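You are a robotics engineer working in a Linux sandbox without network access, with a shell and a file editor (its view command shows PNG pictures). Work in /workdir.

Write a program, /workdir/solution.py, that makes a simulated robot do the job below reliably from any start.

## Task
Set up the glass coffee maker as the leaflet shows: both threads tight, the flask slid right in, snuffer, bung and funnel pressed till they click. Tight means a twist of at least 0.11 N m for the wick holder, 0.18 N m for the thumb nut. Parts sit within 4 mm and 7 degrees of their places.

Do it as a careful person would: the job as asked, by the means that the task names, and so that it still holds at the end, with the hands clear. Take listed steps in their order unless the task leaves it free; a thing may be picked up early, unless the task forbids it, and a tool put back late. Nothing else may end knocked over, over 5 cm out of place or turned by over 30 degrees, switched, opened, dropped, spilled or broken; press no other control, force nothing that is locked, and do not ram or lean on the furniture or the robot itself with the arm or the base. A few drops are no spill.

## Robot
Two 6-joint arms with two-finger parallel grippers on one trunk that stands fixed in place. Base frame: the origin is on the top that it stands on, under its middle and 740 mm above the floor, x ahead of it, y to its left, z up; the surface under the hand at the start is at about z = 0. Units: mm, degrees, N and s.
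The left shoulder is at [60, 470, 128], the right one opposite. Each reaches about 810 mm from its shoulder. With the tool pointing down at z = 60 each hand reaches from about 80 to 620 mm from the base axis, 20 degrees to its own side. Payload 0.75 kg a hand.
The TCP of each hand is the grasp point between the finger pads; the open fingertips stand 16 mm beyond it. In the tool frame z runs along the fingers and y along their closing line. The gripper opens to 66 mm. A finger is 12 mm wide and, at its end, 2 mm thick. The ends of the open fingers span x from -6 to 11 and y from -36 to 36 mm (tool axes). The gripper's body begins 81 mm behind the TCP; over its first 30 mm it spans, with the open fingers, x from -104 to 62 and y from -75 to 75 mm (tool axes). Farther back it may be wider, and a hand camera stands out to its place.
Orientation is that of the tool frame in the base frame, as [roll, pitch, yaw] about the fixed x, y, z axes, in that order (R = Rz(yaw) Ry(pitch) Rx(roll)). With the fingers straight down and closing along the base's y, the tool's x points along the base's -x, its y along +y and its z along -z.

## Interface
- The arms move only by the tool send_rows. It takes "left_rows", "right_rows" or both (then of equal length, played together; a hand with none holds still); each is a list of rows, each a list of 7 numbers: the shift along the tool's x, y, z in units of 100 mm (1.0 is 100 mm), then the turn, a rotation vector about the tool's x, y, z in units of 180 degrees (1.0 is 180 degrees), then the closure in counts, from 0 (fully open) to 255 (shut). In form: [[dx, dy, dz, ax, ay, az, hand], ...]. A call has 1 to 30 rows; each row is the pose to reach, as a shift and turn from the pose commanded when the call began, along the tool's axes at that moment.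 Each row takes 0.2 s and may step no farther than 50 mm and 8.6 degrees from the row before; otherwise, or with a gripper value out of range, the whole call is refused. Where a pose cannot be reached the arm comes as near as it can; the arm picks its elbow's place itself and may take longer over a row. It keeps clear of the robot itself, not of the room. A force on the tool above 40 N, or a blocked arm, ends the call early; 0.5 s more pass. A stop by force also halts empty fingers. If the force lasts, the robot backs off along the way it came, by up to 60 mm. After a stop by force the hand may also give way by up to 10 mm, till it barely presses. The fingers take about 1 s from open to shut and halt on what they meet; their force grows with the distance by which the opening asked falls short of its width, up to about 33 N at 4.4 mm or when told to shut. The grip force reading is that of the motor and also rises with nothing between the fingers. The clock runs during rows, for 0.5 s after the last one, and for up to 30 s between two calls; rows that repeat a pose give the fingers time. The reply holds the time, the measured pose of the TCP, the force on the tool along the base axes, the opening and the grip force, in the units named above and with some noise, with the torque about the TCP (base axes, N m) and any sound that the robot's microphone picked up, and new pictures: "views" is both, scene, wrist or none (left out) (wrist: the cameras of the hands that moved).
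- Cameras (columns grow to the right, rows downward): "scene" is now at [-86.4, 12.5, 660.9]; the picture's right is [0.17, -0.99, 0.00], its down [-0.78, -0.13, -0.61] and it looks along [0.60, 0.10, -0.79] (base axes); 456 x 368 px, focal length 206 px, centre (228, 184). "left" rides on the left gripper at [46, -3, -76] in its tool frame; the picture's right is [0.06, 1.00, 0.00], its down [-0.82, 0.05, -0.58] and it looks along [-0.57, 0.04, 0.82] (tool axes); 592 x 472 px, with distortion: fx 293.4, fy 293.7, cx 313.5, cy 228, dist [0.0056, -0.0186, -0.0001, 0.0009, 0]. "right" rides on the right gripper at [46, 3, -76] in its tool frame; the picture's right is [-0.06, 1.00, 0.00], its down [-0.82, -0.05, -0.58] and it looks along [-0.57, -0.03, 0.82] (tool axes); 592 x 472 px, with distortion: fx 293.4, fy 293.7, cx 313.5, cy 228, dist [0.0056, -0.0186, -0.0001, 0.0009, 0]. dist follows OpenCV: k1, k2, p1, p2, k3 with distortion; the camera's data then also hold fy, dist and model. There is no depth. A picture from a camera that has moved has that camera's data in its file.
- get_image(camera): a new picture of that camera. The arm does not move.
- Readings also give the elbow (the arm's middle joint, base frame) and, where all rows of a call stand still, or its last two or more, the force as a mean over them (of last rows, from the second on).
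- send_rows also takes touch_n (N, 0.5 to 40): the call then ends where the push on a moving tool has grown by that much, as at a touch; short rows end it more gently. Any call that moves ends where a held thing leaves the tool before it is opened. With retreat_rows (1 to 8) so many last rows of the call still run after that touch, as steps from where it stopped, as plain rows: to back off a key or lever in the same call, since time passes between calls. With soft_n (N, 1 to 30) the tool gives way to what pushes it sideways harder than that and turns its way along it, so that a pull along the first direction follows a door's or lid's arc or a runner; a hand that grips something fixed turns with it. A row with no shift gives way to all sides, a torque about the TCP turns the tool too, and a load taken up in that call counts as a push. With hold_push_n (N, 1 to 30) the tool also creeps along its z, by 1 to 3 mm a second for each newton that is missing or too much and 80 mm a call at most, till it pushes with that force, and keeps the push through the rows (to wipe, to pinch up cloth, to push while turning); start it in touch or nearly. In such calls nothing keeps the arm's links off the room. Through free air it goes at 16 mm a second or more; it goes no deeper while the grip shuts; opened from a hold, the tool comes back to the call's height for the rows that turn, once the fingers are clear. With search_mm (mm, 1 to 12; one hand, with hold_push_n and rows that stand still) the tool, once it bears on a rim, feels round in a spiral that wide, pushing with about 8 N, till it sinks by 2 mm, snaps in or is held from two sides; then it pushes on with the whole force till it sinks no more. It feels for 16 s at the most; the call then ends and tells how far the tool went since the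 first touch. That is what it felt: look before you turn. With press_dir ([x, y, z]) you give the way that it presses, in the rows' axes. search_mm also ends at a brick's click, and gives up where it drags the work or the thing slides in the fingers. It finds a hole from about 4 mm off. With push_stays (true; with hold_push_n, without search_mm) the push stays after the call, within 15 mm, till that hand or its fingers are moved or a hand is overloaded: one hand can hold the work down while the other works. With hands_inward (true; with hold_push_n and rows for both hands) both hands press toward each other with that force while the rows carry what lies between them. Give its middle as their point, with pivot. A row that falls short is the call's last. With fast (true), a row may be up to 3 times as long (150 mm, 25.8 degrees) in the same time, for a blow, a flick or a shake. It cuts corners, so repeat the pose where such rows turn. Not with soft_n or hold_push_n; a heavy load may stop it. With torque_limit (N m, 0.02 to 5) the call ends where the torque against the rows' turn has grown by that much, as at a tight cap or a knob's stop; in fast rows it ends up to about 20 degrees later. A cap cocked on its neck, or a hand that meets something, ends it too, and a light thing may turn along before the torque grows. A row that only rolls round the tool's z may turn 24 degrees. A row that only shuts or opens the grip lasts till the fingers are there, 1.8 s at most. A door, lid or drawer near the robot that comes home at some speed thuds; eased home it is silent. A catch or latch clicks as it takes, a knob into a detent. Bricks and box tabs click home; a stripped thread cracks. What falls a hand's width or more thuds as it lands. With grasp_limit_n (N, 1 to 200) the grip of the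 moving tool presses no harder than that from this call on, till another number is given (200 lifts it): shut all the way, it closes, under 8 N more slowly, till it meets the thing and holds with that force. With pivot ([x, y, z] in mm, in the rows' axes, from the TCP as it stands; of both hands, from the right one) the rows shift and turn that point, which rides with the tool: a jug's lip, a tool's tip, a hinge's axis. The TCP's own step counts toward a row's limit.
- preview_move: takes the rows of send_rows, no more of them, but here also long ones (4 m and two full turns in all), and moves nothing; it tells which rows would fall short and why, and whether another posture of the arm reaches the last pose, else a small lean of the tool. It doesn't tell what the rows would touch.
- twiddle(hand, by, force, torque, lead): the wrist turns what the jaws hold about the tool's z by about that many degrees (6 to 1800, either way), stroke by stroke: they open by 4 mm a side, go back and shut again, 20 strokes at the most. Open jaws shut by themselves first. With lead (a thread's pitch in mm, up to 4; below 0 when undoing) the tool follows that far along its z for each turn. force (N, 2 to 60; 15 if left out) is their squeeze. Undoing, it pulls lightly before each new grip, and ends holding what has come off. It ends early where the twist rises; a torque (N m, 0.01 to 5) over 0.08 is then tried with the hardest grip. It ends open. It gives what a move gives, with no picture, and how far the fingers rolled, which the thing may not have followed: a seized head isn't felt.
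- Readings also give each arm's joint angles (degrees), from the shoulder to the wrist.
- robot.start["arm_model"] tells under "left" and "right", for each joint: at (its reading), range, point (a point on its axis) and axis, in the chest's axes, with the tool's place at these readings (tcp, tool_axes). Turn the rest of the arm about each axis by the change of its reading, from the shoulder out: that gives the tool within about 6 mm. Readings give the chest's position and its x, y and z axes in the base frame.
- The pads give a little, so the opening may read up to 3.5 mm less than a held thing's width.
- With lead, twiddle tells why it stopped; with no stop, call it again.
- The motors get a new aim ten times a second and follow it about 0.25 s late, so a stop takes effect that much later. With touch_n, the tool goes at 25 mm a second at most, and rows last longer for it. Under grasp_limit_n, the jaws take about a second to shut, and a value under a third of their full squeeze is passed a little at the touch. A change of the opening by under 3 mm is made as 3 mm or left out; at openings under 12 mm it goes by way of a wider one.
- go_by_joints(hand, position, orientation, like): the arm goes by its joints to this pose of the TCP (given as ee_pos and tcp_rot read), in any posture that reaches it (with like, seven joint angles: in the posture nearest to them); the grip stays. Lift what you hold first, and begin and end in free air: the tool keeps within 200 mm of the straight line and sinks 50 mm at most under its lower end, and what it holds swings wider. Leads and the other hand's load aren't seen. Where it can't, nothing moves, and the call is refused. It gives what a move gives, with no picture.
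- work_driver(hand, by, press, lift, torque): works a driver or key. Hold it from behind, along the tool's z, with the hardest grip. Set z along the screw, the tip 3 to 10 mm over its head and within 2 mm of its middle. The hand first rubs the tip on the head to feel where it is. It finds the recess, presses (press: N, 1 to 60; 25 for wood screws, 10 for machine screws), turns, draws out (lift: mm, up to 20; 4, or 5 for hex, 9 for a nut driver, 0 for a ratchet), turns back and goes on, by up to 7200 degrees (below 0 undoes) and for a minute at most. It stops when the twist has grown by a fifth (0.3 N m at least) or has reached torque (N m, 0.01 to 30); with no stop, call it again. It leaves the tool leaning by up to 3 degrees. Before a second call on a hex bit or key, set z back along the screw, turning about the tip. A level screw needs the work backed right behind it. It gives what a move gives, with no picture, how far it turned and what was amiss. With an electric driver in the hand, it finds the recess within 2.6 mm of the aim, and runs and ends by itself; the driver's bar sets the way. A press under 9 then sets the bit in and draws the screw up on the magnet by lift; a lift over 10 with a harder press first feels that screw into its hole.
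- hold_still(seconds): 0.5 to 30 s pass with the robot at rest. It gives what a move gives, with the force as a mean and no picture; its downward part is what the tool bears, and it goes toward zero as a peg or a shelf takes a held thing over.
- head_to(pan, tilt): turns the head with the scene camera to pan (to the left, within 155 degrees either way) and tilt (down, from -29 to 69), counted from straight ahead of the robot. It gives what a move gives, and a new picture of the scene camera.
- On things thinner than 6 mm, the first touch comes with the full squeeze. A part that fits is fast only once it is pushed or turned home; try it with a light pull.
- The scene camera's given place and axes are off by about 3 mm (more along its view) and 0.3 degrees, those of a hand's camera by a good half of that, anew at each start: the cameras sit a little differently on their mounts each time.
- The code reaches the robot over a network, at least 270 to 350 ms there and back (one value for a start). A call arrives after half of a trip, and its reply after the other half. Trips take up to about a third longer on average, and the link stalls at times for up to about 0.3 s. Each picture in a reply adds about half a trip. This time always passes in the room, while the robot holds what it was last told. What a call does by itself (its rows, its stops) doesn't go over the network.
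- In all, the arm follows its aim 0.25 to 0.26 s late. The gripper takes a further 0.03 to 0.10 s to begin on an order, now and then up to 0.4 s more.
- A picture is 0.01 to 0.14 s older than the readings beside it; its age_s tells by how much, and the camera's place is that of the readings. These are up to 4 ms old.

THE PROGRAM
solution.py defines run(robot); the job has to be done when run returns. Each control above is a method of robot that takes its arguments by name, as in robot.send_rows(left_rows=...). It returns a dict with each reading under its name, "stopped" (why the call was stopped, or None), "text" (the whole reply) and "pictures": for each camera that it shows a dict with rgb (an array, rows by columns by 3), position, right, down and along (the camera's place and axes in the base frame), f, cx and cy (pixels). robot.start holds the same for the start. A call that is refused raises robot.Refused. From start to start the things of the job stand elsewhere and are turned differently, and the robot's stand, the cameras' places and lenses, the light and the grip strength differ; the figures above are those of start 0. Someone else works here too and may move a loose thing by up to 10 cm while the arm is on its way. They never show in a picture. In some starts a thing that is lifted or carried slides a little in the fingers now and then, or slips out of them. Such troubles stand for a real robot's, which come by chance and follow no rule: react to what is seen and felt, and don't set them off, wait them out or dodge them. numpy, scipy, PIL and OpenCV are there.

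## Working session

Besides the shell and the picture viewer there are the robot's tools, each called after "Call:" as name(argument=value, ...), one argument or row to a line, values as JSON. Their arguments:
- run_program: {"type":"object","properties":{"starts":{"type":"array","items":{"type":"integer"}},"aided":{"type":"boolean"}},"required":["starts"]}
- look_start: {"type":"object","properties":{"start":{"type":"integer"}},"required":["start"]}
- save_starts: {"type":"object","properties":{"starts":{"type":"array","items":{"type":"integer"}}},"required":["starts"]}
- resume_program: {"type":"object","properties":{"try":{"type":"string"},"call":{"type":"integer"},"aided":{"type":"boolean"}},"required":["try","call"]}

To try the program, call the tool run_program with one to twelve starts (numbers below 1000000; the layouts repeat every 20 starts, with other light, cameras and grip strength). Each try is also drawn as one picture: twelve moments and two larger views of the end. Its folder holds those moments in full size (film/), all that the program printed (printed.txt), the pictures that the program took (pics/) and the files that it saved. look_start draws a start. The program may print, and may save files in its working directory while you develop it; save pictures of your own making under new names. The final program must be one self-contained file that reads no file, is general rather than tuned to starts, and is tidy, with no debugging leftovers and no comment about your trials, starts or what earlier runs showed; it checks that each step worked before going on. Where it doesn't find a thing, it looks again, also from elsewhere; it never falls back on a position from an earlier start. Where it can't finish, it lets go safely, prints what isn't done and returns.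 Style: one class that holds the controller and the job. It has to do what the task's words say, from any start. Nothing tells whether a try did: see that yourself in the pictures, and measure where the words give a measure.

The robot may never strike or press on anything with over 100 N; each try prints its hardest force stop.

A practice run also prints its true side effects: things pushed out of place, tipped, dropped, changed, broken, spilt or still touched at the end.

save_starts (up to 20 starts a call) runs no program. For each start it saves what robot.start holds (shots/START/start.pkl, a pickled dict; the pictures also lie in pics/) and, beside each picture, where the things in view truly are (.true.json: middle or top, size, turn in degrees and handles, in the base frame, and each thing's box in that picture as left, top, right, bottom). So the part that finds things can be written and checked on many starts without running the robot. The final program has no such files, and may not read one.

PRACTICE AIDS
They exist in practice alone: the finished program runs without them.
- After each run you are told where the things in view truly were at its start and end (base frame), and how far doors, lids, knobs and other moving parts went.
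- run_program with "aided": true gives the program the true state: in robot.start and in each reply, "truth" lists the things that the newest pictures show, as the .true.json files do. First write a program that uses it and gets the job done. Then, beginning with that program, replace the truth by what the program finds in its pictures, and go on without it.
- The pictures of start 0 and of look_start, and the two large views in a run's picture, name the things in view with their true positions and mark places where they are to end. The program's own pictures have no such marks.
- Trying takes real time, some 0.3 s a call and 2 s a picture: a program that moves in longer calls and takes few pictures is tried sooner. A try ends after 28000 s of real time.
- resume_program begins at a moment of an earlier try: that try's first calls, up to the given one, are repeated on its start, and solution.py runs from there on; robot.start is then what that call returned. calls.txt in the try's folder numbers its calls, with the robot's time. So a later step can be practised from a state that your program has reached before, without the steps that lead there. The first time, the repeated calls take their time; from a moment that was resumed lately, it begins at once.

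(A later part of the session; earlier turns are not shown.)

View /workdir/runs/041_start1/film.png

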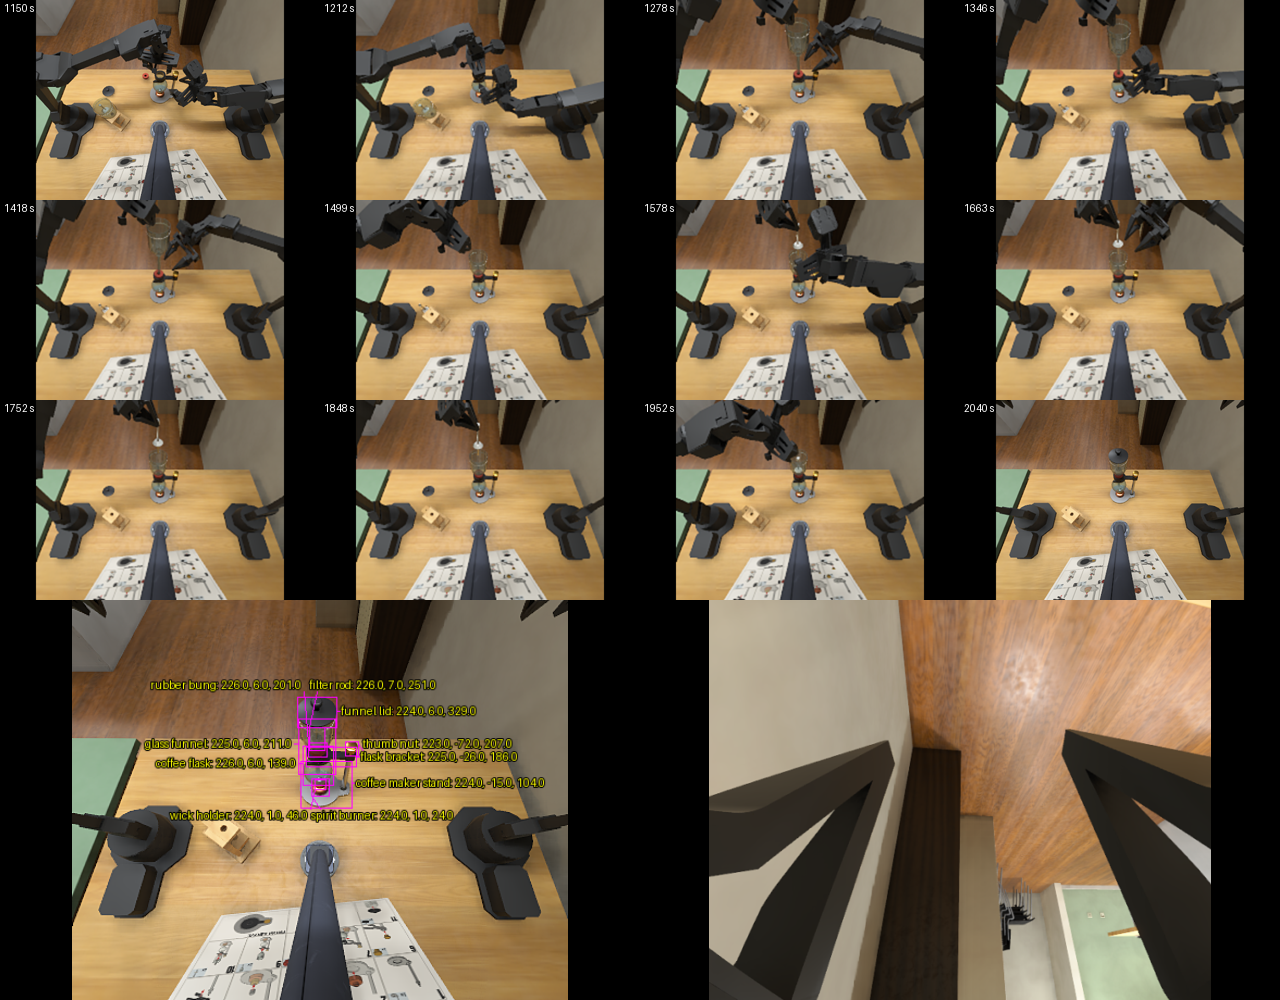

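```bash
cd /workdir; ./lg 041_start1 502 534 "lost|stand|burner|wick|snuffer|lid|funnel|filter|thumb|bracket" | cut -c1-125
```

```text
502 t1159 install/pick/go_over/grip l n1 p[222.6 0.7 242.9] F[-2.6 6.7 -2.8] T[-0.06 0.02 -0.05] g65.6
503 t1164 drive l n21 p[348.3 101.2 100.2] F[-3.3 3.5 -0.8] T[-0.06 -0.02 -0.03] g65.6
 went left chart[-52. 468. -28. -23. 0. 10.] cost 28 cpu 0.1
504 LOOK 0 left <module>/install/pick
 bung ok n257 fit0.74 ev45 chi2 d181 mv[-0.9 -0.1 0.5 -0.4 0. -0. ] err[-2.7 -2.5 -0.1] tilt 0.2/0
505 t1168 install/pick/glide l n8 p[349.6 97.8 50.5] F[ 0.1 -1. 2.1] T[0.07 0.02 0.05] g65.6
506 LOOK 1 left <module>/install/pick
 bung ok n353 fit0.71 ev45 chi1 d135 mv[-0.2 0.2 1.1 0. 0.1 -0. ] err[-2.7 -2.6 -0.1] tilt 0.2/0
507 t1171 install/pick/glide l n4 p[350.6 95.4 34.2] F[ 0.4 -0.1 1.2] T[0.07 0.07 0.08] g65.6
508 t1173 pick/shut_on/settle l n6 p[351. 95.1 27.9] F[ 1. -0.2 1.1] T[0.04 0.04 0.05] g65.6
509 t1175 install/pick/shut_on/grip l n1 p[350.4 94.8 27.4] F[ 1.1 -0.3 8.6] T[ 0.21 -0.01 0.03] g33.2
510 t1177 install/pick/glide l n6 p[349.9 94.7 64.7] F[ 0.7 0. -3.4] T[-0.03 -0.01 -0.03] g33.2
511 LOOK 2 left install/pick/check_load
 bung ok n294 fit0.69 ev34 chi0 d113 mv[-0. 0.6 0.5 -0.1 0.1 -0.4] err[-2.8 -2.3 0.4] tilt 0.4/0
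512 t1182 drive l n15 p[227.4 0.5 257.1] F[ 0.8 -0.6 1.7] T[ 0.04 0.04 -0.04] g33.2
 went left chart[-71. 499. 127. -5. 0. 10.] cost 28 cpu 0.2
513 LOOK 3 left install/line_up/check_load
 flask ok n400 fit0.59 ev18 chi1 d256 mv[-0. -0.3 1.1 -0.2 -0.1 0. ] err[-3.8 -1.5 -0.8] tilt 0.2/0
 bung ok n297 fit0.64 ev30 chi0 d113 mv[-0.1 0.1 0.2 0. 0.2 -0.5] err[-3.2 -1. -0.5] tilt 0.5/1
514 t1191 drive r n28 p[165.9 -37.8 215.9] F[ 0.6 -4.2 -0.5] T[ 0. -0.06 0.05] g65.6
 went right chart[ 76. 448. 100. -46. 0. 65.] cost 12 cpu 0.4
515 LOOK 4 right line_up/watch/peer
 flask ok n350 fit0.65 ev20 chi3 d204 mv[-1.5 0.7 0.4 -0.1 0.1 0. ] err[-3.9 -1.6 -0.8] tilt 0.2/0
 bung ok n231 fit0.68 ev29 chi1 d149 mv[-1.2 -0.4 0.2 -0. -0.4 -0.2] err[-3.8 -1.1 0. ] tilt 0.3/0
516 t1195 install/line_up/glide l n4 p[225.7 -1.3 234.1] F[ 2.1 -4.1 1.2] T[-0.03 -0.03 0. ] g40.4
517 t1197 install/line_up/settle l n6 p[227.2 -1.1 230.5] F[ 1.6 -5.7 0.8] T[ 0.04 -0.01 0.05] g40.8
518 t1199 install/line_up/settle l n6 p[225.4 -1.1 232.4] F[ 2.8 -7.5 2.1] T[ 0.08 -0.01 0.01] g40.8
519 LOOK 5 left <module>/install/line_up
 flask ok n339 fit0.53 ev15 chi2 d233 mv[ 0.7 0.6 0.3 0.3 -0.4 0. ] err[-4. -1.6 -0.6] tilt 0.1/0
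 bung ok n306 fit0.64 ev31 chi0 d113 mv[-0.2 -0. 0. -0. 0.6 -0.1] err[-3.4 -1.6 0.5] tilt 0.2/0
520 LOOK 6 right <module>/install/line_up
 flask ok n335 fit0.65 ev22 chi2 d204 mv[-1. 0.3 0.3 -0.2 0. 0. ] err[-4. -1.6 -0.6] tilt 0.2/0
 bung ok n182 fit0.80 ev25 chi1 d148 mv[ 0.2 0.4 0.1 0. -0.3 0.2] err[-3.5 -1.5 0.5] tilt 0.1/0
 misfit bung [-0.3 0.44 0.68] lean 0.1 doubt 0.27
 misfit bung [-0.3 0.44 0.68] lean 0.1 doubt 0.27
521 t1204 install/slide_in l n4 p[225.4 -1.4 227.9] F[ 2.9 -7.5 2.1] T[0.04 0.03 0.04] g40.8
522 t1205 install/slide_in l n4 p[225.2 -0.9 226.5] F[ 1.6 -5.3 2.6] T[ 0.05 0.01 -0.04] g40.8
523 t1207 install/slide_in l n4 p[224.9 -0.7 220.9] F[ 2.2 -5.2 1. ] T[ 0.03 0.03 -0.08] g40.8
 misfit bung [-0.33 0.99 4.46] lean 0.4 doubt 0.45
524 t1209 install/press_home/press l n4 p[224.7 2.4 218.7] F[ 0.7 0.8 -0.3] T[-0.08 -0.01 -0.01] g40.8
525 t1210 install/press_home/press l n4 p[224.7 3.3 217.3] F[ 3.3 -3.2 6.1] T[-0.22 -0.07 0.07] g40.8
526 t1212 install/press_home/press l n4 p[225.3 5.9 216.7] F[ 1.9 -1.7 5.9] T[-0.25 0.13 0.03] g40.8 
 ~ heard: snap
527 t1214 install/press_home/press l n4 p[224.7 6.5 217.9] F[ 2.2 -2.4 -0.8] T[-0.04 -0.06 -0.03] g40.6 
 ~ heard: pop
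528 LOOK 7 left <module>/install
 flask ok n238 fit0.39 ev13 chi10 d221 mv[ 6.4 2.3 -0.9 -1. -0.3 0.1] err[-2.7 -2.9 -1.1] tilt 0.9/0
 bung ok n291 fit0.62 ev29 chi0 d113 mv[-0.1 0.1 0.4 -0.4 -0.1 -0.1] err[-3.3 -1.3 1. ] tilt 0.8/0
529 LOOK 8 right <module>/install
 flask ok n294 fit0.65 ev16 chi7 d206 mv[-1.5 2.1 0.7 0.5 0.4 0.2] err[-2.8 -2.1 -0.6] tilt 0.8/0
 bung ok n119 fit0.60 ev17 chi1 d152 mv[ 0.4 -0.2 -0.3 -0.4 -0.7 -0. ] err[-3.1 -1.3 -0.1] tilt 0.5/0
530 t1218 install/grip l n1 p[224.4 6.6 218.4] F[ 2.6 -4.8 0.3] T[ 0.03 -0.01 0.02] g52.6
531 t1220 install/glide l n6 p[223.1 9. 256.3] F[-1.3 5.7 -3.5] T[-0.03 -0.04 -0.04] g52.6
532 LOOK 9 left <module>/install
 flask ok n249 fit0.57 ev19 chi1 d257 mv[ 0.1 0.3 1. -0. 0.1 0. ] err[-3.4 -2.2 -0.7] tilt 0.9/0
 bung ok n318 fit0.69 ev43 chi0 d148 mv[ 0.2 -0.3 -0.6 0.1 0.8 -0. ] err[-4.3 -1.2 0.5] tilt 0.5/0
533 LOOK 10 right <module>/install
 flask ok n332 fit0.61 ev14 chi7 d205 mv[-1.9 2.3 0.1 0.7 0.3 0.1] err[-3.5 -2.4 -0.7] tilt 0.7/0
 bung ok n264 fit0.68 ev37 chi2 d152 mv[ 1.1 0.4 -0.4 0.1 -1.1 0. ] err[-4.1 -1.5 0.2] tilt 0.2/0
 misfit bung [0.25 0.37 0.66] lean 0.9 doubt 0.37
534 t1230 drive r n30 p[ 385.9 -403.9 409. ] F[-3.9 0.2 -4.4] T[ 0.01 -0.04 -0.03] g65.6
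 went right chart[ 10. 330. 280. 0. 0. 20.] cost 0 cpu 0.1
=== install funnel call 534 t1230 wall 71 cpu 13
```

```bash
cd /workdir; grep -n -B1 heard runs/041_start1/log.txt | grep -v "^--" | cut -c1-120; ./lg 041_start1 535 566 "lost|stand|burner|wick|snuffer|lid|filter|thumb|bracket|funnel holder" | grep -v -E "settle|glide" | cut -c1-125
```

```text
65-526 t1212 _run_code/install/press_home/press l n4 p[225.3   5.9 216.7] F[ 1.9 -1.7  5.9] T[-0.25  0.13  0.03] g40.8 
66:   ~ heard: snap
67-527 t1214 _run_code/install/press_home/press l n4 p[224.7   6.5 217.9] F[ 2.2 -2.4 -0.8] T[-0.04 -0.06 -0.03] g40.6 
68:   ~ heard: pop
379-658 t1481 _run_code/install/press_home/press l n4 p[243.   33.5 319.6] F[ 6.  -1.1 11.2] T[ 0.04 -0.37  0.11] g3.6 
380:   ~ heard: snap
535 t1231 install/pick/go_over/grip l n1 p[222. 8.8 256. ] F[-2.5 6.5 -3.6] T[-0.03 -0.06 0. ] g26.6
536 t1236 drive l n19 p[ 98. 206.8 296.4] F[ 0.8 -2.7 0.8] T[ 0.04 -0.05 0.11] g26.6
 went left chart[-83. 267. 169. -70. -0. 40.] cost 22 cpu 0.0
537 LOOK 11 left <module>/install/pick
 funnel ok n297 fit0.54 ev16 chi9 d330 mv[ 3. -3.1 -0.3 -0.8 -1.1 0. ] err[-1.9 -0.1 -1.4] tilt 0.2/0
539 LOOK 12 left <module>/install/pick
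 funnel ok n291 fit0.49 ev15 chi3 d285 mv[-0.8 0.2 -0.7 0.2 0.1 0. ] err[-1.9 -0.1 -1.5] tilt 0.2/0
542 t1245 install/pick/shut_on/grip l n1 p[ 75.4 194.7 231.7] F[ 0.6 -1.6 1.8] T[-0.07 -0.14 0.06] g4.2
544 LOOK 13 left install/pick/check_load
 funnel ok n224 fit0.41 ev7 chi3 d264 mv[-3.7 4.3 0.1 1.7 1.8 -0.4] err[-4.2 -2. -2.5] tilt 2.0/2
545 t1256 drive l n22 p[250. 29. 447.1] F[-0.4 5.3 -5.2] T[ 0. -0.05 -0.09] g4.2
 went left chart[-67. 481. 319. 16. 1. 38.] cost 2 cpu 0.2
546 LOOK 14 left install/line_up/check_load
 funnel ok n225 fit0.41 ev8 chi1 d263 mv[ 3.5 0.3 0.9 0.3 -0.7 -0.2] err[-3.2 -1.1 -0.9] tilt 0.5/1
547 t1263 drive r n22 p[164.2 -25.8 244.9] F[ 0.8 -0.3 2.2] T[-0.07 -0.02 0. ] g65.6
 went right chart[ 76. 459. 124. -46. 0. 55.] cost 6 cpu 0.2
548 LOOK 15 right line_up/watch/peer
 funnel ok n321 fit0.49 ev13 chi4 d148 mv[ 1. -0.4 1.4 0.1 -0.5 -0. ] err[-3.6 -1.1 0.2] tilt 0.6/1
 flask ok n271 fit0.64 ev22 chi3 d233 mv[-0.4 1.4 0.6 0.3 -0. 0.2] err[-3.7 -2.3 -0.4] tilt 0.6/0
 bung ok n281 fit0.87 ev43 chi1 d161 mv[-0. 0.2 0.2 0.2 -0.2 0.1] err[-4.2 -1.6 0.2] tilt 0.3/0
551 LOOK 16 left <module>/install/line_up
 funnel ok n214 fit0.43 ev9 chi1 d263 mv[ 0.5 0.8 -0.1 0.2 -0.1 -0. ] err[-3.9 -0.8 -0.4] tilt 0.1/0
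552 LOOK 17 right <module>/install/line_up
 funnel ok n261 fit0.51 ev14 chi3 d149 mv[ 1.4 1.6 -0.4 0.2 -0.3 -0.1] err[-5. -1.4 -0.6] tilt 0.3/0
 flask ok n279 fit0.63 ev21 chi4 d232 mv[-1. 1.6 0.8 0.4 0.1 0.2] err[-3.8 -2.2 -0.3] tilt 0.6/0
 bung ok n277 fit0.86 ev41 chi2 d161 mv[-0.2 0.1 0.4 0.1 -0.2 0.1] err[-4.2 -1.5 0.3] tilt 0.3/0
553 t1278 drive r n30 p[255.6 -43.7 262.5] F[-3.4 -3.1 -1.1] T[-0.04 -0.01 -0.03] g65.6
554 t1279 drive r n2 p[257.5 -43.4 262.3] F[-2.9 -3.1 -1.1] T[-0.05 -0.04 -0.03] g65.6
 went right chart[ 66. 464. 124. 54. 0. 55.] cost 5 cpu 0.1
555 LOOK 18 right line_up/watch/peer
 funnel ok n275 fit0.46 ev8 chi2 d150 mv[-0.4 -0.8 0.6 0. -0. -0.1] err[-3.8 -1.2 -0.5] tilt 0.4/0
 flask ok n245 fit0.72 ev22 chi6 d228 mv[-0.6 -0.6 0.6 0.5 0.1 0. ] err[-3.5 -2.2 -0.4] tilt 0.5/0
 bung ok n283 fit0.89 ev41 chi1 d157 mv[ 0.4 -0.7 0.5 0.4 0.4 -0. ] err[-3.9 -1.6 0.3] tilt 0.2/0
 misfit funnel [-0.92 -0.11 0.51] lean 0.4 doubt 0.41
562 LOOK 19 left <module>/install/line_up
 funnel ok n218 fit0.44 ev9 chi3 d263 mv[-1.8 0.5 0.1 0.1 0.4 0.1] err[-3.2 -0.8 -1.3] tilt 0.4/0
563 LOOK 20 right <module>/install/line_up
 funnel ok n275 fit0.47 ev7 chi4 d150 mv[-0.3 0.4 -1. 0. -0.3 0. ] err[-2.9 -1. -1.9] tilt 0.4/0
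 flask ok n238 fit0.72 ev22 chi3 d229 mv[-0.4 -0. 0.6 0.5 0.1 0. ] err[-3.4 -2.4 -0.4] tilt 0.5/0
 bung ok n285 fit0.86 ev41 chi4 d158 mv[ 0.6 -0.1 0.3 0.4 0.4 -0.2] err[-3.7 -1.7 0.2] tilt 0.2/0
564 t1302 drive r n29 p[175.3 -38.4 244.2] F[ 0.6 -4.6 -1.1] T[0.03 0.05 0.06] g65.6
 went right chart[ 75. 449. 124. -30. 0. 55.] cost 6 cpu 0.0
565 LOOK 21 right line_up/watch/peer
 funnel ok n293 fit0.43 ev11 chi2 d151 mv[ 0.1 0.1 0.7 -0.1 0.1 -0. ] err[-3.1 -0.5 -1.4] tilt 0.5/1
 flask ok n282 fit0.64 ev23 chi5 d229 mv[-1.3 1.2 0.7 0.2 0.1 0.2] err[-3.4 -2.5 -0.4] tilt 0.5/0
 bung ok n282 fit0.89 ev43 chi1 d159 mv[ 0. 0. 0.2 0.2 -0.1 -0. ] err[-3.6 -1.7 0.2] tilt 0.2/0
 misfit funnel [0.37 1.42 2.49] lean 0.4 doubt 0.40
```

```bash
cd /workdir; grep -l -i "pop" runs/*/printed.txt runs/*/log.txt 2>/dev/null; grep -h -i -o "heard.*" runs/*/printed.txt runs/*/log.txt | cut -c1-60 | sort | uniq -c; ./lg 041_start1 640 666 "lost|stand|burner|wick|snuffer|lid|filter|thumb|bracket|funnel holder" | cut -c1-125; ./lg 041_start1 567 640 "lost" | grep -E "misfit|!!!|went"
```

```text
runs/041_start1/log.txt
      1 heard: pop
     12 heard: snap
      1 heard: thud
      1 heard: thud stopped in row 17 (left hand): the held thing le
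640 t1452 install/slide_in l n5 p[249.3 26.5 425.7] F[ 2.2 -7.9 6.4] T[ 0.09 -0.05 -0.01] g4.0
641 t1453 install/slide_in l n4 p[248.5 25.6 418.9] F[ 2.7 -7.2 5. ] T[ 0.12 0.02 -0.02] g4.0
642 t1455 install/slide_in l n4 p[249.2 26.2 412.6] F[ 1.6 -7.4 4.9] T[ 0.15 -0.03 0.01] g4.0
643 t1457 install/slide_in l n4 p[249.5 26.5 405.9] F[ 1.8 -6.2 5.2] T[ 0.11 0.04 -0.05] g4.0
644 t1458 install/slide_in l n4 p[249.7 26.4 399.1] F[ 1.9 -7.1 4.1] T[ 0.15 -0.06 -0.02] g4.0
645 t1460 install/slide_in l n4 p[250.1 26.2 392.6] F[ 2. -6.8 3.4] T[ 0.09 0. -0.01] g4.0
646 t1462 install/slide_in l n4 p[249.9 26. 386.2] F[ 1.4 -6.1 3.3] T[ 0.11 -0.09 -0.02] g4.0
647 t1463 install/slide_in l n4 p[250.1 26.4 379.2] F[ 1.7 -6.3 3.9] T[ 0.1 0.04 -0.03] g4.0
648 t1465 install/slide_in l n4 p[250.3 26.9 373. ] F[ 2.7 -6.2 3. ] T[ 0.11 0.03 -0.04] g4.0
649 t1467 install/slide_in l n4 p[250.1 26.5 366.3] F[ 1.3 -5.3 2.4] T[ 0.12 0.01 -0.01] g4.0
650 t1468 install/slide_in l n4 p[250. 26.2 359.8] F[ 1.4 -6. 2.3] T[0.14 0.02 0.03] g4.0
651 t1470 install/slide_in l n4 p[250.7 26. 352.8] F[ 2.6 -5.4 2.9] T[0.12 0.02 0.01] g4.0
652 t1472 install/slide_in l n4 p[248.1 25.3 346.8] F[ 2.1 -5.8 2.5] T[ 0.18 -0.06 0.02] g4.0
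653 t1473 install/slide_in l n4 p[249.8 26.4 338.9] F[ 1.1 -6.4 2.8] T[0.09 0.01 0.01] g4.0
654 t1475 install/slide_in l n4 p[249.9 26.3 333.1] F[ 1.3 -5.6 2. ] T[ 0.1 -0.04 -0.03] g4.0
655 t1476 install/slide_in l n4 p[250.3 25.8 325.7] F[ 1.6 -5.1 1.8] T[ 0.12 0.07 -0.03] g4.0
656 t1478 install/slide_in l n4 p[250.9 26.2 319.8] F[ 0.9 -5. 1.9] T[0.16 0.1 0.02] g4.0
 misfit funnel [1.56 0.2 0.52] lean 0.4 doubt 1.36
657 t1480 install/press_home/press l n4 p[246.9 29.5 319.3] F[ 4.4 -2.4 8.1] T[-0.09 -0.28 -0.04] g4.0
658 t1481 install/press_home/press l n4 p[243. 33.5 319.6] F[ 6. -1.1 11.2] T[ 0.04 -0.37 0.11] g3.6 
 ~ heard: snap
659 t1483 install/press_home/press l n4 p[244.2 35.4 319.9] F[ 0.5 -2.6 -0.5] T[-0.07 -0.07 0.07] g3.6
660 LOOK 43 left <module>/install
 funnel ok n224 fit0.34 ev10 chi5 d270 mv[-11.2 6.7 -0.7 1.6 2.8 0.1] err[-7.2 1.4 -1.3] tilt 3.0/5
 bung ok n81 fit0.54 ev2 chi1 d192 mv[-0.3 -0.2 -0.8 -1. -0.1 -0. ] err[-2.5 -1.3 0.2] tilt 0.6/3
661 LOOK 44 right <module>/install
 funnel ok n349 fit0.45 ev8 chi4 d213 mv[-2.1 -1.7 -0.4 -0.4 0.5 0.1] err[-6.2 2.1 -2.3] tilt 2.8/5
 flask ok n246 fit0.45 ev12 chi2 d231 mv[-1.5 -0.2 -0.6 0.1 0.6 0.1] err[-4.6 -1.7 -2. ] tilt 1.5/3
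 bung ok n277 fit0.82 ev36 chi22 d159 mv[-0. 0.1 0.9 -1.2 -1.7 -0.1] err[-2.4 -2.8 0.2] tilt 1.5/3
662 t1488 install/grip l n1 p[244.4 35.6 322.1] F[ 2.1 -5.1 3.1] T[ 0.1 0.02 -0.02] g24.4
663 t1490 install/glide l n6 p[236.6 44.9 355.9] F[-0.1 0.1 -2.3] T[-0.06 0.02 0.05] g24.4
664 LOOK 45 left <module>/install
 funnel ok n315 fit0.48 ev18 chi3 d308 mv[-2.9 -0.9 -1.7 -1.9 -1.5 -0.2] err[-3.2 -2.5 -1.4] tilt 0.5/0
665 LOOK 46 right <module>/install
 funnel ok n381 fit0.48 ev12 chi2 d212 mv[-0.1 0. -0.1 -0.2 -0.2 -0. ] err[-3. -2.9 -1.5] tilt 0.4/0
 flask ok n257 fit0.66 ev19 chi4 d230 mv[ 0.9 2.8 0.7 0.9 -0.5 0. ] err[-2.9 -3.2 -0.2] tilt 0.8/0
 bung ok n283 fit0.78 ev37 chi18 d160 mv[-0.1 0.2 -1.1 0.8 0.6 0. ] err[-3.1 -1.8 0.8] tilt 0.2/0
 misfit funnel [-0.88 0.32 -1.14] lean 0.4 doubt 0.93
666 t1499 drive r n24 p[ 458.1 -391.7 412.5] F[-5. -0.2 -7.4] T[ 0. -0.03 0.03] g65.6
 went right chart[ 10. 400. 280. 0. 0. 20.] cost 1 cpu 0.0
=== install filter rod call 666 t1499 wall 310 cpu 53
 misfit funnel [-0.49 -1.45 -0.91] lean 0.1 doubt 0.58
 misfit funnel [ 1.1 -0.41 0.46] lean 0.4 doubt 0.58
 misfit funnel [-0.6 -1.06 -1.05] lean 0.0 doubt 0.59
 misfit funnel [ 0.12 -1.57 -0.63] lean 0.2 doubt 0.59
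!!! the funnel does not come into line ['step', 'install', 'line_up']
 went right chart[ 10. 330. 280. 0. 0. 20.] cost 0 cpu 0.1
 went left chart[-67. 482. 319. 17. 2. 38.] cost 4 cpu 0.0
 went right chart[ 80. 435. 134. -50. 0. 55.] cost 13 cpu 0.1
 went right chart[ 66. 463. 124. 54. 0. 55.] cost 6 cpu 0.0
 misfit funnel [0.16 1.52 2.62] lean 0.2 doubt 0.44
 misfit funnel [ 1.12 -0.35 0.59] lean 0.2 doubt 0.60
 misfit funnel [ 1.08 -0.95 1.07] lean 0.4 doubt 0.62
 misfit funnel [ 0.52 -1.87 -4.13] lean 0.2 doubt 0.62
 misfit funnel [-0.59 -0.47 1.34] lean 0.2 doubt 0.61
 misfit funnel [-0.59 -0.47 1.34] lean 0.2 doubt 0.61
```

```bash
cd /workdir; ./lg 041_start1 666 900 "lost|stand|burner|wick|snuffer|lid|thumb|bracket|funnel holder|flask|bung" | grep -v -E "settle|glide|drive|LOOK|grip|went" | awk '/slide_in/{s++; if(s%5)next} /filter rod (ok|NO)|funnel (ok|NO)/{k++; if(k%7)next} {print}' | cut -c1-125 | head -90
```

```text
=== install filter rod call 666 t1499 wall 310 cpu 53
 filter rod ok n263 fit0.61 ev22 chi0 d170 mv[-0.3 0.3 -0.2 0.1 0.1 0. ] err[-2.8 -2.2 -0.6] tilt 0.6/2
 misfit filter rod [-0.08 0.99 2.16] lean 1.0 doubt 0.41
 funnel ok n337 fit0.52 ev22 chi7 d296 mv[-0.4 0.7 0.7 -0.2 0.3 0. ] err[-3.1 -2.8 -1.5] tilt 0.2/0
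 misfit filter rod [-1.41 0.07 0.93] lean 0.5 doubt 0.60
 misfit filter rod [-1.29 -0.52 0.87] lean 0.3 doubt 0.65
 misfit filter rod [-1.67 -0.2 -2.81] lean 0.1 doubt 0.68
 filter rod ok n253 fit0.61 ev22 chi1 d171 mv[-0.2 0.5 -0.1 0.3 0.2 -0.1] err[-2.3 -2.3 -1.1] tilt 0.7/1
 misfit filter rod [-1.92 1.25 1.52] lean 0.5 doubt 0.69
 misfit filter rod [ 1.21 -1.66 0.53] lean 0.1 doubt 0.68
!!! the filter rod does not come into line ['step', 'install', 'line_up']
=== install filter rod call 724 t1610 wall 395 cpu 66
 funnel ok n347 fit0.51 ev14 chi1 d345 mv[-0. 1. 0.9 0.2 -0.1 0. ] err[-3.1 -2.9 -1.5] tilt 0.2/0
 misfit filter rod [-0.62 -0.87 1.29] lean 0.5 doubt 0.40
 filter rod ok n262 fit0.63 ev23 chi0 d171 mv[ 0.1 0. -0.1 0.1 -0.1 -0. ] err[-3.5 -2. -1.1] tilt 0.4/0
 misfit filter rod [-0.48 -1. 2.13] lean 0.4 doubt 0.35
 filter rod ok n346 fit0.66 ev21 chi10 d152 mv[ 0.8 1.7 0.6 0.6 -0.5 0. ] err[-2.2 -2.7 -1.1] tilt 0.1/0
 misfit filter rod [ 1.92 -1.53 0.4 ] lean 0.1 doubt 0.44
 misfit filter rod [-1.25 2.26 -4.43] lean 0.3 doubt 0.47
 filter rod ok n359 fit0.65 ev21 chi1 d149 mv[-0.3 0.2 0.2 0.3 0.1 0. ] err[-2.9 -3.3 -0.7] tilt 0.3/1
 misfit filter rod [-0.76 -0.13 -1.21] lean 0.4 doubt 0.59
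 misfit filter rod [-0.76 -0.13 -1.21] lean 0.4 doubt 0.59
774 t1711 install/slide_in l n4 p[226. 11.6 401.2] F[ 2.3 -6.4 4.2] T[0.11 0.04 0.03] g11.6
779 t1720 install/slide_in l n4 p[223.8 10.6 366.7] F[ 2.6 -5.8 3.1] T[0.07 0.04 0.04] g11.6
784 t1728 install/slide_in l n4 p[223.1 10.6 333. ] F[ 2.3 -4.9 1.9] T[0.07 0.08 0.02] g11.6
 misfit filter rod [0.14 0.48 3.07] lean 0.2 doubt 1.02
787 t1733 install/press_home/press l n4 p[223.1 11.2 320.7] F[ 1.2 -1.2 -0.9] T[-0.12 -0.03 -0.02] g11.6
788 t1735 install/press_home/press l n4 p[222.7 11.5 320.6] F[ 2.9 -2.7 -1.3] T[-0.08 -0.05 -0.05] g11.6
 misfit filter rod [ 1.3 -0.37 3.7 ] lean 0.5 doubt 0.64
!!! the filter rod did not go in ['step', 'install']
=== install filter rod call 791 t1744 wall 496 cpu 78
 filter rod ok n347 fit0.61 ev19 chi4 d148 mv[ 1.9 1. -0.4 0.8 -0.6 -0. ] err[-2.9 -1.8 -0.4] tilt 0.5/0
 misfit filter rod [-0.75 -0.35 0.46] lean 0.5 doubt 0.38
 filter rod ok n255 fit0.63 ev22 chi0 d171 mv[-0.3 -0. -0.1 -0.1 0.2 0. ] err[-2.5 -2.9 -1. ] tilt 0.4/0
 misfit filter rod [-0.2 -1.04 -1.37] lean 0.4 doubt 0.41
 funnel ok n322 fit0.45 ev15 chi3 d294 mv[ 0.4 0.6 0.3 -0.1 0.1 -0. ] err[-1.6 -3.9 -1.6] tilt 0.4/0
 misfit filter rod [-0.81 0.36 -5.25] lean 0.5 doubt 0.41
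 misfit filter rod [-0.81 0.36 -5.25] lean 0.5 doubt 0.41
822 t1808 install/slide_in l n4 p[224.2 9.1 416.5] F[ 3. -6.6 4.9] T[0.08 0.09 0.05] g11.6
827 t1816 install/slide_in l n4 p[225.4 9.8 381.7] F[ 1.7 -5.9 4.2] T[0.12 0.03 0.02] g11.6
832 t1824 install/slide_in l n4 p[226.1 10.1 347.5] F[ 1. -5.2 3.6] T[0.07 0.1 0.07] g11.6
 misfit filter rod [-1.4 1.12 3.02] lean 0.2 doubt 1.03
837 t1833 install/press_home/press l n4 p[224.4 9.4 321.4] F[ 2.1 -3.6 2.8] T[0.15 0.06 0.01] g11.6
838 t1834 install/press_home/press l n4 p[224.1 9.5 321.5] F[ 1.2 -1.6 -1.1] T[-0.03 -0.01 0.04] g11.6
 misfit filter rod [-0.17 1.06 4.4 ] lean 0.2 doubt 0.57
!!! the filter rod did not go in ['step', 'install']
=== install filter rod call 841 t1843 wall 571 cpu 86
 funnel ok n308 fit0.52 ev18 chi3 d315 mv[ 0.2 1.6 0.3 0.1 -0.3 0. ] err[-2.6 -2.1 -1.6] tilt 0.3/0
 misfit filter rod [-0.3 -1.31 0.48] lean 0.2 doubt 0.46
 funnel ok n345 fit0.50 ev15 chi12 d347 mv[ 0.8 -1.3 1.1 -0.4 0. 0.1] err[-3. -2.1 -1.8] tilt 0.2/0
 misfit filter rod [-1.59 0.24 1.72] lean 0.6 doubt 0.37
 misfit filter rod [-0.1 -0.37 0.8 ] lean 0.2 doubt 0.51
 misfit filter rod [-0.1 -0.37 0.8 ] lean 0.2 doubt 0.51
872 t1907 install/slide_in l n5 p[223.4 8.9 429.4] F[ 1.7 -6.2 6.5] T[0.08 0.02 0. ] g11.6
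877 t1915 install/slide_in l n4 p[223.4 8.6 395.3] F[ 1.8 -6.8 3.9] T[ 0.13 0.05 -0.02] g11.6
882 t1924 install/slide_in l n4 p[222.1 8.5 360.9] F[ 1.9 -4.8 3. ] T[ 0.11 0.05 -0.04] g11.6
887 t1932 install/slide_in l n4 p[222.7 8.5 327.2] F[ 1.3 -5.9 1.8] T[ 0.12 0.03 -0.01] g11.6
 misfit filter rod [-0.16 -1.02 1.02] lean 0.1 doubt 1.04
889 t1935 install/press_home/press l n4 p[223.1 9.1 320.2] F[ 1.1 -5.9 1.9] T[0.03 0.11 0.04] g11.6
890 t1937 install/press_home/press l n4 p[223. 9.3 320.3] F[ 0.3 -6.5 1.3] T[0.03 0.08 0.02] g11.6
 funnel ok n248 fit0.42 ev10 chi0 d262 mv[ 0.2 -1. 0.4 -0.1 0. 0. ] err[-3.1 -2.3 -1.6] tilt 0.1/0
 misfit filter rod [-1.31 -0.44 0.43] lean 0.9 doubt 0.67
 filter rod ok n152 fit0.55 ev8 chi2 d207 mv[1.5 0.2 0.6 0.3 0.1 0. ] err[-2.5 -2.4 -1.2] tilt 0.9/0
 misfit filter rod [-0.93 -0.48 0.4 ] lean 0.9 doubt 0.74
=== install lid call 897 t1952 wall 657 cpu 97
```

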